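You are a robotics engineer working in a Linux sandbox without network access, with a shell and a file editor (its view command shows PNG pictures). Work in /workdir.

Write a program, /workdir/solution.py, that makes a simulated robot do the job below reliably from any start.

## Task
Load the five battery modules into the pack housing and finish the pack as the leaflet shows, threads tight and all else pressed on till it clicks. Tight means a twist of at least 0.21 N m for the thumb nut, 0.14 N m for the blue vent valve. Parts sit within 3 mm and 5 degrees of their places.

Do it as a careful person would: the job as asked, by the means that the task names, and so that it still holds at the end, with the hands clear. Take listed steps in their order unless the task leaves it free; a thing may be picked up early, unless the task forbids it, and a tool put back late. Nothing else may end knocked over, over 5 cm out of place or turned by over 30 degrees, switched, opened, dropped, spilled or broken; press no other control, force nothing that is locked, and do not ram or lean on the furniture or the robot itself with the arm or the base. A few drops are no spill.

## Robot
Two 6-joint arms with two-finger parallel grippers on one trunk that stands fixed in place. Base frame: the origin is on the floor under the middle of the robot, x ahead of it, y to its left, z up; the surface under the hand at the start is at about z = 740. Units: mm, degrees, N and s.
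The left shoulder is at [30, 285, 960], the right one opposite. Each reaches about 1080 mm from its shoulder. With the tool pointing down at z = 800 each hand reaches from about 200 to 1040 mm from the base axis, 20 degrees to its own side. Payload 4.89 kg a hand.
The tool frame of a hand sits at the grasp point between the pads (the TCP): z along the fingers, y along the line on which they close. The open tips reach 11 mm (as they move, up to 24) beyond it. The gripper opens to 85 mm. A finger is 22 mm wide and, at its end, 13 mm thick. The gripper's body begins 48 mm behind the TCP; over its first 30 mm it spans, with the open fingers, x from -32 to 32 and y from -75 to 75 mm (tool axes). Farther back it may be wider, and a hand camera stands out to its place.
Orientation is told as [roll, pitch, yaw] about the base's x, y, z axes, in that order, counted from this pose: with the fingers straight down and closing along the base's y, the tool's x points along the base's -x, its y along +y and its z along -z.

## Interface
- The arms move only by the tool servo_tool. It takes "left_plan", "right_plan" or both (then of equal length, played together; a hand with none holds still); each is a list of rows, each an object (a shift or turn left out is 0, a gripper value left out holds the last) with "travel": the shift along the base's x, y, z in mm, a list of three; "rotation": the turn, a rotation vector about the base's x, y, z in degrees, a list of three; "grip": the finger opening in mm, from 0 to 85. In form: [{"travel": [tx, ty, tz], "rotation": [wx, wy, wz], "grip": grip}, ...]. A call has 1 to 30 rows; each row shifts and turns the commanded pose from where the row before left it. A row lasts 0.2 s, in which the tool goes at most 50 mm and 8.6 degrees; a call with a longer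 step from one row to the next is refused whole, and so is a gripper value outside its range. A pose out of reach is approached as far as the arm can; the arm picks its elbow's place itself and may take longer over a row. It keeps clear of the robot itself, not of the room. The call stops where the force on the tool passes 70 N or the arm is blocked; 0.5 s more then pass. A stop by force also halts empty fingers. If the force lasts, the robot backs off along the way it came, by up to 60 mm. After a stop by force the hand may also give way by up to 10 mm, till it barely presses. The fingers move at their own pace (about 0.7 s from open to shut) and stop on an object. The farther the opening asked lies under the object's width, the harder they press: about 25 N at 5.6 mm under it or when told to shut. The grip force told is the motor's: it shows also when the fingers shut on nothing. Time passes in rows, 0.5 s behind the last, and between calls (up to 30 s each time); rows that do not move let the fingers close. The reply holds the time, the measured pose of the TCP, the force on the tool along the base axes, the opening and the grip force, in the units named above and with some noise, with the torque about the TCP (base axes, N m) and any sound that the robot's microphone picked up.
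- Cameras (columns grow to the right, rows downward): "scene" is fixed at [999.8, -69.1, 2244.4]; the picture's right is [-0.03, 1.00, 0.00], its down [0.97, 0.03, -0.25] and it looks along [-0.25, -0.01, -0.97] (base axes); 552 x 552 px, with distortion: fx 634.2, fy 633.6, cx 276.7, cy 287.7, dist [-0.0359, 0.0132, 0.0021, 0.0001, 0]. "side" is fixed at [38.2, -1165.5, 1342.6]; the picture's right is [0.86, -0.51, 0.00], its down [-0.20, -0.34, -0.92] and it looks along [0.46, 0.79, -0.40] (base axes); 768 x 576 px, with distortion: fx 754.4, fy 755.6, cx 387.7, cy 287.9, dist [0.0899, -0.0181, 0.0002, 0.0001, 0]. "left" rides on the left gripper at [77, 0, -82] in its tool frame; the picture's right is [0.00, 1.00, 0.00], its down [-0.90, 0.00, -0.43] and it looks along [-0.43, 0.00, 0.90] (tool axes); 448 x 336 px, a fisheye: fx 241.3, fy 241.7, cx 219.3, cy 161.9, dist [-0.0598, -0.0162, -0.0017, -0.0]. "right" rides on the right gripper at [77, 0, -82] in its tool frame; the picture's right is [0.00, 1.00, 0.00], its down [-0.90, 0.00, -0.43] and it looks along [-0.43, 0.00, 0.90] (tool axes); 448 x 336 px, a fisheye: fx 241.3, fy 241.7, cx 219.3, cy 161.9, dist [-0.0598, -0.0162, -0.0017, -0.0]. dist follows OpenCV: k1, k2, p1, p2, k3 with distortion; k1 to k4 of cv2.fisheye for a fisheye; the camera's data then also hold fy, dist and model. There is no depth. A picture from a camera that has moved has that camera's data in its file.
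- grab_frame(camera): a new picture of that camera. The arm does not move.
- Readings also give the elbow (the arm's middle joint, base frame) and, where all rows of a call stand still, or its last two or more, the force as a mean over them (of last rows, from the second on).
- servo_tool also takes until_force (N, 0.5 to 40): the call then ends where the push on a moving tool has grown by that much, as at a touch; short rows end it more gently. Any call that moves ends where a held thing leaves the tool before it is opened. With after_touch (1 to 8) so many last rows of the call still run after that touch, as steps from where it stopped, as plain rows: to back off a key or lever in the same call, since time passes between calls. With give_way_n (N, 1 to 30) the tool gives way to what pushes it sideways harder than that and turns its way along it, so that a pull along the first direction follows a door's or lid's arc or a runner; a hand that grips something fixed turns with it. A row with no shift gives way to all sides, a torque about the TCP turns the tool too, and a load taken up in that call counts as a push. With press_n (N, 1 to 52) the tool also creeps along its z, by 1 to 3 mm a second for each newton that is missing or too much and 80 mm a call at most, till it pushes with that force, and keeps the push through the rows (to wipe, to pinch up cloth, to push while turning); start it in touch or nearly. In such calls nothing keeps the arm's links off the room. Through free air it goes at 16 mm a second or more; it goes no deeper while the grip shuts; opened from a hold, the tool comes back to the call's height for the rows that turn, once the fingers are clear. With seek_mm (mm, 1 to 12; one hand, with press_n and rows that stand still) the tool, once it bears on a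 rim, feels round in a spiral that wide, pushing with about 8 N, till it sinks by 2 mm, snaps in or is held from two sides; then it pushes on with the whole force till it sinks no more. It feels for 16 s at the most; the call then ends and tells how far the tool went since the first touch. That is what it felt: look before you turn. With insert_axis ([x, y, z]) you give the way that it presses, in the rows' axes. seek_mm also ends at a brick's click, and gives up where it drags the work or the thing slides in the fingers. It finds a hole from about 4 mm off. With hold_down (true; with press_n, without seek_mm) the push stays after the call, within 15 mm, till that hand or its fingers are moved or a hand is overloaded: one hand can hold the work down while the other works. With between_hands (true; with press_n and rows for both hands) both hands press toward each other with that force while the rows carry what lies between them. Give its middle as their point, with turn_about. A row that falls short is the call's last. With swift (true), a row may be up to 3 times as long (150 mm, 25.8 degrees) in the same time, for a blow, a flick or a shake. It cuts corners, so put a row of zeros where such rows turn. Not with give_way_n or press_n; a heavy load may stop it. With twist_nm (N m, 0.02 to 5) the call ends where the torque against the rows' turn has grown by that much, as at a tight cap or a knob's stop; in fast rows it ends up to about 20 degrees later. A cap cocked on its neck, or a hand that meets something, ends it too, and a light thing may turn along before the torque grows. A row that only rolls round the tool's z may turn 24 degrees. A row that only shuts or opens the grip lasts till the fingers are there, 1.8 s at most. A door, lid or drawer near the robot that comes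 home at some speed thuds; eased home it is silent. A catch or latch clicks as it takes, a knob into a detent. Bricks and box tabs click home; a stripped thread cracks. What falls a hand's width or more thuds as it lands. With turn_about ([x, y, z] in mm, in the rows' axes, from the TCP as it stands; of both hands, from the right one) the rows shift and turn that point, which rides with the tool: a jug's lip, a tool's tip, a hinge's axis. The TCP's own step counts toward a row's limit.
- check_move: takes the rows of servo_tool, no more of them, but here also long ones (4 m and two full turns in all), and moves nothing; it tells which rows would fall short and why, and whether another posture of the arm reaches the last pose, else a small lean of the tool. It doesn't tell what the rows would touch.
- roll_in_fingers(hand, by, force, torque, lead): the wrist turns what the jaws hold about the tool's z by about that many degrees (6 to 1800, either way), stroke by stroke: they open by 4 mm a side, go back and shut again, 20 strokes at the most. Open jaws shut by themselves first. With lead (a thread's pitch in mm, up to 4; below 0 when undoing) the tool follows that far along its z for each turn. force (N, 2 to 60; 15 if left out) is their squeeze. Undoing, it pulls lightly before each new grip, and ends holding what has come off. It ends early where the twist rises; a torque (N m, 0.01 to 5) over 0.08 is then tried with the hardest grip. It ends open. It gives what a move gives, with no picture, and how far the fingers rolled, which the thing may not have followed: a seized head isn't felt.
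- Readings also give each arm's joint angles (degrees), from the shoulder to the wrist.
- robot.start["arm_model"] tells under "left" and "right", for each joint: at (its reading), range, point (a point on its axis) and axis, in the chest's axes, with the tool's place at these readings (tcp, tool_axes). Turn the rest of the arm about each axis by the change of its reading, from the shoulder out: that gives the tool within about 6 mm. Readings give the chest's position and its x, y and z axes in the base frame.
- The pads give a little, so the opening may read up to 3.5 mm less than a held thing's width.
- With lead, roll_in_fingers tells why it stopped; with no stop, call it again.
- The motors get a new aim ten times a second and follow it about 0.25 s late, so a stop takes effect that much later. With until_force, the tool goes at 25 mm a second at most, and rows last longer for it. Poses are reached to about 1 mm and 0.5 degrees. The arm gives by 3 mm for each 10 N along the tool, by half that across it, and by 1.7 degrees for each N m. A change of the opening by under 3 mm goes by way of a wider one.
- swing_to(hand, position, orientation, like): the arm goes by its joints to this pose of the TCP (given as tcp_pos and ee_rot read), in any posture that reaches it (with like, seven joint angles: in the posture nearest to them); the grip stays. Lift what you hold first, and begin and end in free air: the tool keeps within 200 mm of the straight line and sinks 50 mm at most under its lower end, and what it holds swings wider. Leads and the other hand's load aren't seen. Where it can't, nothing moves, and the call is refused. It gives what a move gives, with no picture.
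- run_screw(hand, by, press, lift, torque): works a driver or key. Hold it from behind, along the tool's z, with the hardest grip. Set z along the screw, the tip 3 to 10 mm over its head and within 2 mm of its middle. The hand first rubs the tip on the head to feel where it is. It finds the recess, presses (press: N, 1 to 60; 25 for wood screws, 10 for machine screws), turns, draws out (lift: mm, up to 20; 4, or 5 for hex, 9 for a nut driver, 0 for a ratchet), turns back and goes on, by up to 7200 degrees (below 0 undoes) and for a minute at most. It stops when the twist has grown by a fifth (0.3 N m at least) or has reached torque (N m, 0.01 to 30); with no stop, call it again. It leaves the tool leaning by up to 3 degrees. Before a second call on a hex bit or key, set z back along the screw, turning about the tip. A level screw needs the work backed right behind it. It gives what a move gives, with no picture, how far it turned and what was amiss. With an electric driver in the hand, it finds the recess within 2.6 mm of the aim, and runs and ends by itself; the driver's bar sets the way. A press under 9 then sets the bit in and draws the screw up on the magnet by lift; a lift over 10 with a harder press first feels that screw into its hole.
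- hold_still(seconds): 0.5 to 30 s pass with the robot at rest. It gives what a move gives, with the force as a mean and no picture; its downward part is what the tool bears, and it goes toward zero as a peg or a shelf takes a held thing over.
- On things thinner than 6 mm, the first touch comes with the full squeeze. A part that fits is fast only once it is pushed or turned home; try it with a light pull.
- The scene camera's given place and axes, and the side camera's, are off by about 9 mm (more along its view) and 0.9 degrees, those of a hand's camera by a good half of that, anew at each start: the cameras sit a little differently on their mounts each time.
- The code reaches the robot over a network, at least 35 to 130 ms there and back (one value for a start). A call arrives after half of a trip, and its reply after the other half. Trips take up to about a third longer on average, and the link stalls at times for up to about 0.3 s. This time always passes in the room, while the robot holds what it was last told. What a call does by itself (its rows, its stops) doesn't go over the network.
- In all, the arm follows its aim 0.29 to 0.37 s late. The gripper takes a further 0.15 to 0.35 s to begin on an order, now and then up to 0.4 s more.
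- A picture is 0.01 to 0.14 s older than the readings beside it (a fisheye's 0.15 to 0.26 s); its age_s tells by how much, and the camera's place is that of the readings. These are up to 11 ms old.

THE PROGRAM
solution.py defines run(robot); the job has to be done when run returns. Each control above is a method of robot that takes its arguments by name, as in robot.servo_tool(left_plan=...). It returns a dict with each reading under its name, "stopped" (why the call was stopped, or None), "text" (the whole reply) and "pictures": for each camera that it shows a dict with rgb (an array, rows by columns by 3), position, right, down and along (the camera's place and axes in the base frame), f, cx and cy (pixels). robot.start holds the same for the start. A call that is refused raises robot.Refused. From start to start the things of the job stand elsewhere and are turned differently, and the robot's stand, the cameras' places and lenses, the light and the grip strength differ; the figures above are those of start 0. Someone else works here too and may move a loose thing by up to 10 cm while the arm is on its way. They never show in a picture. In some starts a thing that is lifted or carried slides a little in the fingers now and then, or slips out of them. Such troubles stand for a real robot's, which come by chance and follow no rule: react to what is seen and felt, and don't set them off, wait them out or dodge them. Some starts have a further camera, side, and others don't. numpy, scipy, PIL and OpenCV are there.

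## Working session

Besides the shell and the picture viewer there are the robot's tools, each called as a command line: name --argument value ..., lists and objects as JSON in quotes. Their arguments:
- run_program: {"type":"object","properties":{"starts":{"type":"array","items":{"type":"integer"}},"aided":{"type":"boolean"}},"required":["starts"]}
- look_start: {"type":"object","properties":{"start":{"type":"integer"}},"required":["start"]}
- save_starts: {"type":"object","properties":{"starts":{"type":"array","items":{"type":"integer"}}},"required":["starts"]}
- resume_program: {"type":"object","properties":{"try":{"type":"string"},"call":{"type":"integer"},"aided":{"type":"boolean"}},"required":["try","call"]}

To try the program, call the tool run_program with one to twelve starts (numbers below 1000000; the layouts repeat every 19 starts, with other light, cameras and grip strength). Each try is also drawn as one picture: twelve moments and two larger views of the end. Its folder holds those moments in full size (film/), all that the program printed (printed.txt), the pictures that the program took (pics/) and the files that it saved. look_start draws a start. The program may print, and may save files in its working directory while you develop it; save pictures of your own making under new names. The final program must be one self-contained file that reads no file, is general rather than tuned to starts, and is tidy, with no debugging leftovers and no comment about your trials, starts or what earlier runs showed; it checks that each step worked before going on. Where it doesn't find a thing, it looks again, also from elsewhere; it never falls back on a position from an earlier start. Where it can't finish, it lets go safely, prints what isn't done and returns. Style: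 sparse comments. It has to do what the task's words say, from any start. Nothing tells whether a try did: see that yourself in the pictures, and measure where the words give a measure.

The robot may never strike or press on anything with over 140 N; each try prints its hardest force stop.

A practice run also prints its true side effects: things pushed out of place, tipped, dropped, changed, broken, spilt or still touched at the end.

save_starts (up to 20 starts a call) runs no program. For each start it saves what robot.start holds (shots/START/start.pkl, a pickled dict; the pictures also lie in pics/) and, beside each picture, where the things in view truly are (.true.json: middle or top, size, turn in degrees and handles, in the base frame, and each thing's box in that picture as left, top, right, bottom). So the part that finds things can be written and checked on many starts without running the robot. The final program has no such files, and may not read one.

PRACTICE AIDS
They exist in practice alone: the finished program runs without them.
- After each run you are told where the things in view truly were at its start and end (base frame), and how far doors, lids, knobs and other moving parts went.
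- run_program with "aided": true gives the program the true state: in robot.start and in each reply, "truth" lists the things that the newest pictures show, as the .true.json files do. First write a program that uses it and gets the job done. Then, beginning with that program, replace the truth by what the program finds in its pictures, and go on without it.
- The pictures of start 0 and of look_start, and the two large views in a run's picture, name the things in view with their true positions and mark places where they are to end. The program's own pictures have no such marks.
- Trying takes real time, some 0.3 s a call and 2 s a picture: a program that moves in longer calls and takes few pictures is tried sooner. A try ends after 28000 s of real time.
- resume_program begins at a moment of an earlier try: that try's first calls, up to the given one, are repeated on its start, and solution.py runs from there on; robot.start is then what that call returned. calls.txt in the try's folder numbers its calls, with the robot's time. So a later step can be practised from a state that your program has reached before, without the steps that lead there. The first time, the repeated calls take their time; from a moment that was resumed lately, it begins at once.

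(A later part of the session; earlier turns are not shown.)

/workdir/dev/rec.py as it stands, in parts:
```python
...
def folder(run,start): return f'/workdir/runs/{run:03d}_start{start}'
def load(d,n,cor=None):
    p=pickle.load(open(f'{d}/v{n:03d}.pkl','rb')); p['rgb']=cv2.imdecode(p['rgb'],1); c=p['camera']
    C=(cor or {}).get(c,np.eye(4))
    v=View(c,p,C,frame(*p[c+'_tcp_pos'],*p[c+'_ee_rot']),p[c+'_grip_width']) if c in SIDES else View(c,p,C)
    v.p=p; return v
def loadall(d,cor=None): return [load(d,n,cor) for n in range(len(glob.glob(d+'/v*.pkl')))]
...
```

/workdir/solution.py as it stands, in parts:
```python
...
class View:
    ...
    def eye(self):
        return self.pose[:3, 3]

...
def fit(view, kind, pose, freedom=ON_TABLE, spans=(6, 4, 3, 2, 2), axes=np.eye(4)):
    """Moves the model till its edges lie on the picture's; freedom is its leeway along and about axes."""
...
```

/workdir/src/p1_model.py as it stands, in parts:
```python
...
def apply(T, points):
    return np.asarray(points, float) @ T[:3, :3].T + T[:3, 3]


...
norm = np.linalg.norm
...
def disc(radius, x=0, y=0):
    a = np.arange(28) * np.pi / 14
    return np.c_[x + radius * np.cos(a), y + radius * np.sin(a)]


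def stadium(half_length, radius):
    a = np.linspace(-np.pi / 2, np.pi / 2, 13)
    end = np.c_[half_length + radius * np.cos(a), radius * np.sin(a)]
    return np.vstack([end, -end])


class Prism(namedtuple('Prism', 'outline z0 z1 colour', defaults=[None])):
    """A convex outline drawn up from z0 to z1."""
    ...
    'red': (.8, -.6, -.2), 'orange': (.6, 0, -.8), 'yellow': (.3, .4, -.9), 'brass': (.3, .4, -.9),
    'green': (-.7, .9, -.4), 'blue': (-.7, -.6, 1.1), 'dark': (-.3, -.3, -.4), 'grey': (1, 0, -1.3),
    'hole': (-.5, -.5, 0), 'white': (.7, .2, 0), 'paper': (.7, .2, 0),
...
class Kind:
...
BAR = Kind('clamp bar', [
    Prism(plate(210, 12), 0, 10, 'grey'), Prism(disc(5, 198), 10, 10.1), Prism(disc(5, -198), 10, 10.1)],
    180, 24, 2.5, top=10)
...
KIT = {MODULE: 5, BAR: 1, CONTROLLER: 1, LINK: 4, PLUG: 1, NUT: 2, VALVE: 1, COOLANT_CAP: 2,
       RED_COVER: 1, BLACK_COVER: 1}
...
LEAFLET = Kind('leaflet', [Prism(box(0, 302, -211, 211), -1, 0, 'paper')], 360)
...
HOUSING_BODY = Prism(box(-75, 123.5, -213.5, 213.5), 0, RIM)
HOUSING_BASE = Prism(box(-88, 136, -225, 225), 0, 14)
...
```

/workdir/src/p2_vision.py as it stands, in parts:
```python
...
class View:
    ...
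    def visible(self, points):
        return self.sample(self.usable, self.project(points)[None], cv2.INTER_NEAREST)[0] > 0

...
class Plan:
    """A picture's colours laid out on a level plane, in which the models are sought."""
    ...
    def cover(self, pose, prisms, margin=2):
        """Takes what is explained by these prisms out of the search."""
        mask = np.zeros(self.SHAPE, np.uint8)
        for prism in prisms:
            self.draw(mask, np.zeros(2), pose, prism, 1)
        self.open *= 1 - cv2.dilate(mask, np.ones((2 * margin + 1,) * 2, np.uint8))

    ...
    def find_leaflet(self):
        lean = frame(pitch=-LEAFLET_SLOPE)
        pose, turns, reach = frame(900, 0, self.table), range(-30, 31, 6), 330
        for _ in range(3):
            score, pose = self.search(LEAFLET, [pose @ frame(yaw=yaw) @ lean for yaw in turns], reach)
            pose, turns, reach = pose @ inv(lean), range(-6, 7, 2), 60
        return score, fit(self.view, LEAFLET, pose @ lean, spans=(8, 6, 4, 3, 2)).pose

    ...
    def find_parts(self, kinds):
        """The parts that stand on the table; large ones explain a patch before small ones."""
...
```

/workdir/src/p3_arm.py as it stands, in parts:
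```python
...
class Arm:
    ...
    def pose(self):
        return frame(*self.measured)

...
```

View /workdir/pics/a.png

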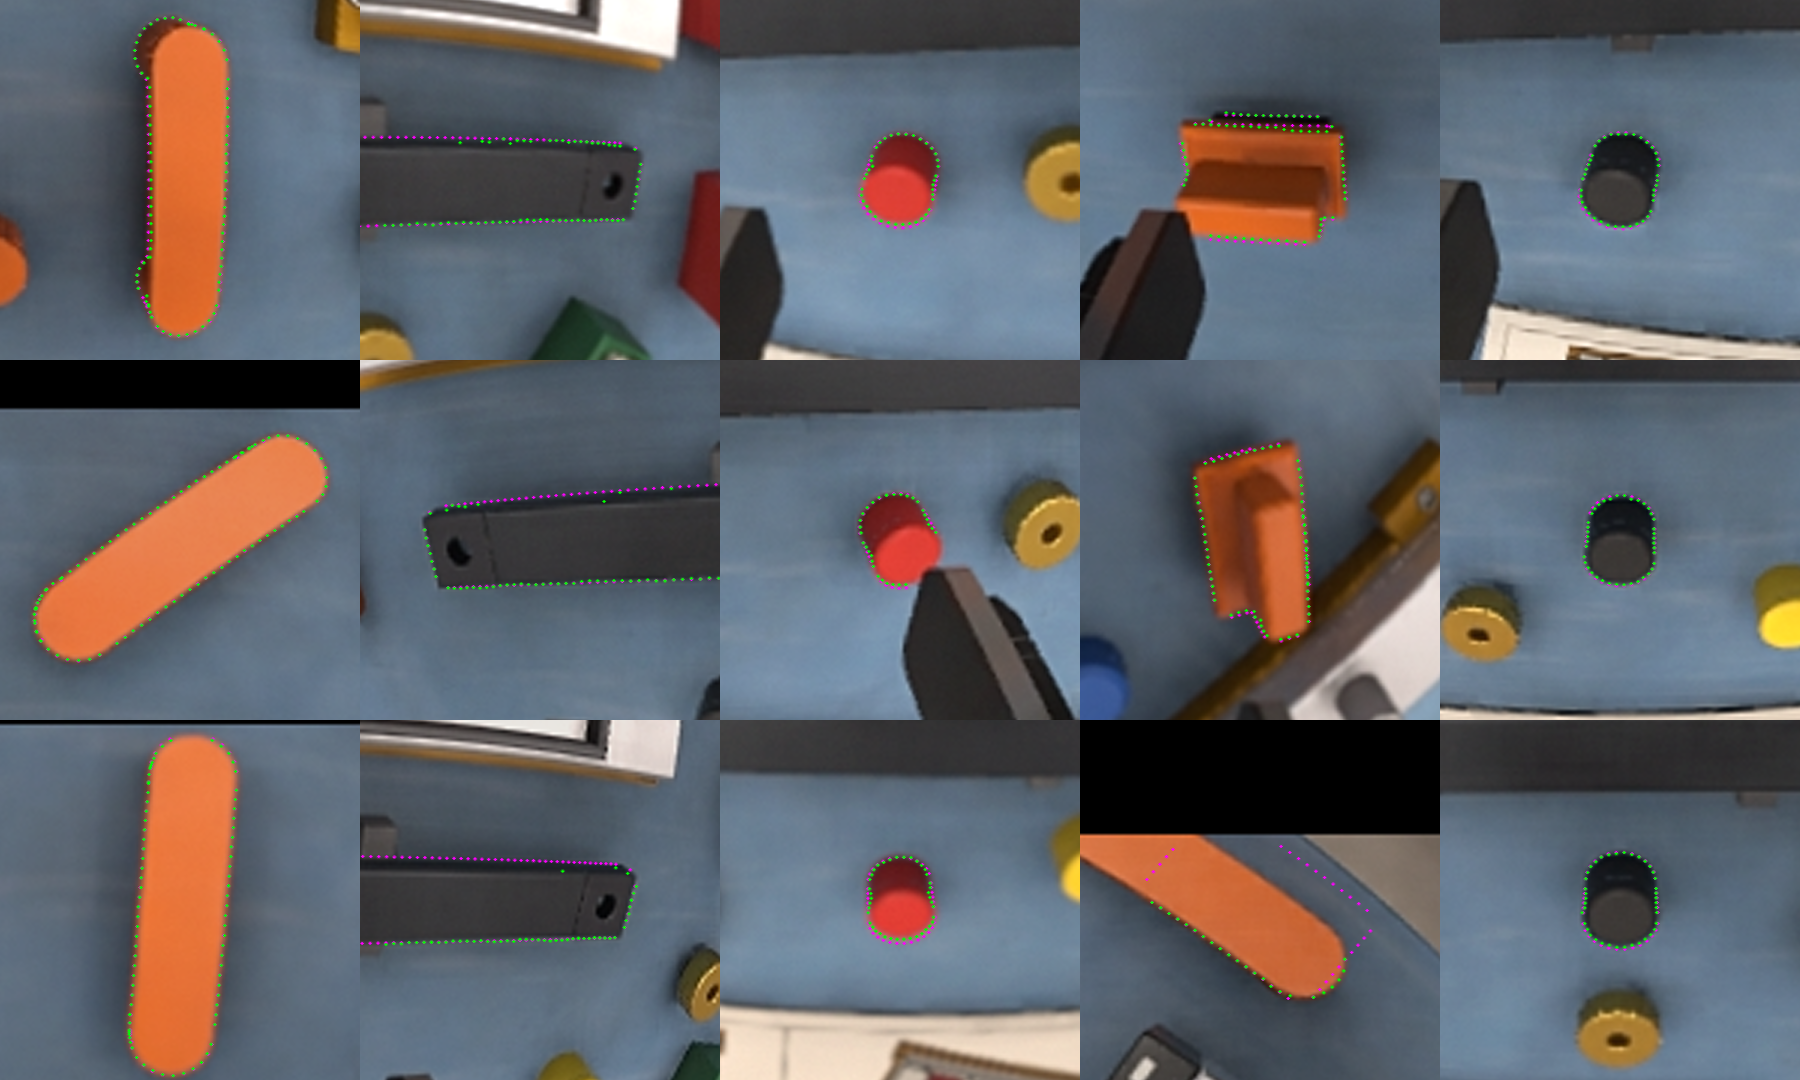

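```bash
cd /workdir; sed -i "s/'grey': (1, 0, -1.3)/'grey': (.3, -.2, -.9)/" src/p1_model.py; cd dev; cat > t7.py <<'EOF'
from rec import *
obs={}
for st in (1,2,3,5,6,7,8,9,10,11,12,17):
    d=folder(14,st); H,cor=pickle.load(open(d+'/cal.pkl','rb')); V=loadall(d,cor); v=V[0]; p=Plan(v,H[2,3]); p.cover(H,[HOUSING_BODY,HOUSING_BASE]); p.cover(p.find_leaflet()[1],LEAFLET.prisms)
    P=[q for q in p.find_parts(KIT) if q.trust>.4]
    for q in P:
        vs=[v for v in V[1:] if v.visible(apply(q.pose,q.kind.points)).mean()>.97 and norm(v.eye[:2]-q.xy)<230]
        if len(vs)>=2 and q.kind is not BAR: obs.setdefault(q.kind.name,[]).append((q.pose,vs))
pickle.dump(obs,open('/tmp/obs.pkl','wb')); print({k:len(v) for k,v in obs.items()})
EOF
python t7.py; cat > t8.py <<'EOF'
from rec import *
obs=pickle.load(open('/tmp/obs.pkl','rb'))
def test(kind,O):
    out=[];Q=[]
    for T,vs in O[:14]:
        F=[fit(v,kind,T,(4,4,0,0,0,6*bool(kind.period)),(5,3,2,2)) for v in vs]; Q+=[f.quality for f in F]
        xy=np.array([f.pose[:2,3] for f in F]); dirs=np.array([(T[:2,3]-v.eye[:2])/(v.eye[2]-750) for v in vs])
        out+=list(zip((xy-xy.mean(0)).ravel(),(dirs-dirs.mean(0)).ravel()))
    e,d=np.array(out).T; s=(e@d)/(d@d)
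    return f'q {np.mean(Q):.2f} slope {s:.2f} rms {np.std(e):.2f}'
def step(r,z,r2,h,c): return Kind('x',[Prism(disc(r),0,z,c),Prism(disc(r2),z,h,c)],0,top=h)
for k in KIT:
    if k.name in obs: print(k.name,test(k,obs[k.name]))
for n,c in (('red pole cover','red'),('black pole cover','dark'),('coolant cap','yellow')):
    for a in [(11.9,12,11,22),(12,14,11,21.5),(12,10,11.3,21.5),(12,20,10.5,22),(11.7,20,10.5,22),(12.3,21,11.5,22.7)]: print(n[:3],a,test(step(*a,c),obs[n]))
for r,z0,h in [(11,15,19.8),(10.6,15,19.8),(11.4,15,19.8),(11,17,19.8),(10.6,16,19)]:
    print('link',r,z0,h,test(Kind('link',[Prism(stadium(36,r),z0,h,'orange'),Prism(disc(r-.2,36),0,z0,'orange'),Prism(disc(r-.2,-36),0,z0,'orange')],180,top=h),obs['link']))
EOF
python t8.py
```

```text
{'link': 6, 'vent valve': 5, 'red pole cover': 6, 'thumb nut': 8, 'black pole cover': 6, 'service plug': 5, 'coolant cap': 5}
link q 0.86 slope 0.22 rms 0.21
service plug q 0.80 slope 0.73 rms 0.38
thumb nut q 0.94 slope -0.56 rms 0.25
vent valve q 0.99 slope 0.38 rms 0.28
coolant cap q 0.90 slope -0.36 rms 0.22
red pole cover q 0.69 slope 0.95 rms 0.41
black pole cover q 0.86 slope -0.24 rms 0.32
red (11.9, 12, 11, 22) q 0.88 slope 0.57 rms 0.30
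red (12, 14, 11, 21.5) q 0.89 slope 0.92 rms 0.33
red (12, 10, 11.3, 21.5) q 0.90 slope 0.59 rms 0.25
red (12, 20, 10.5, 22) q 0.90 slope 0.66 rms 0.25
red (11.7, 20, 10.5, 22) q 0.96 slope 0.73 rms 0.26
red (12.3, 21, 11.5, 22.7) q 0.61 slope -1.44 rms 0.45
bla (11.9, 12, 11, 22) q 0.96 slope 0.03 rms 0.23
bla (12, 14, 11, 21.5) q 0.96 slope 0.36 rms 0.26
bla (12, 10, 11.3, 21.5) q 0.98 slope 0.13 rms 0.23
bla (12, 20, 10.5, 22) q 1.00 slope 0.33 rms 0.26
bla (11.7, 20, 10.5, 22) q 0.99 slope 0.31 rms 0.27
bla (12.3, 21, 11.5, 22.7) q 0.74 slope -1.59 rms 0.50
coo (11.9, 12, 11, 22) q 0.72 slope 1.55 rms 0.57
coo (12, 14, 11, 21.5) q 0.75 slope 2.04 rms 0.67
coo (12, 10, 11.3, 21.5) q 0.77 slope 1.72 rms 0.56
coo (12, 20, 10.5, 22) q 0.84 slope 2.20 rms 0.64
coo (11.7, 20, 10.5, 22) q 0.76 slope 2.46 rms 0.73
coo (12.3, 21, 11.5, 22.7) q 0.93 slope 0.59 rms 0.24
link 11 15 19.8 q 0.86 slope 0.22 rms 0.20
link 10.6 15 19.8 q 0.85 slope 0.16 rms 0.21
link 11.4 15 19.8 q 0.69 slope 0.32 rms 0.39
link 11 17 19.8 q 0.89 slope 0.28 rms 0.21
link 10.6 16 19 q 0.89 slope 0.65 rms 0.42
```

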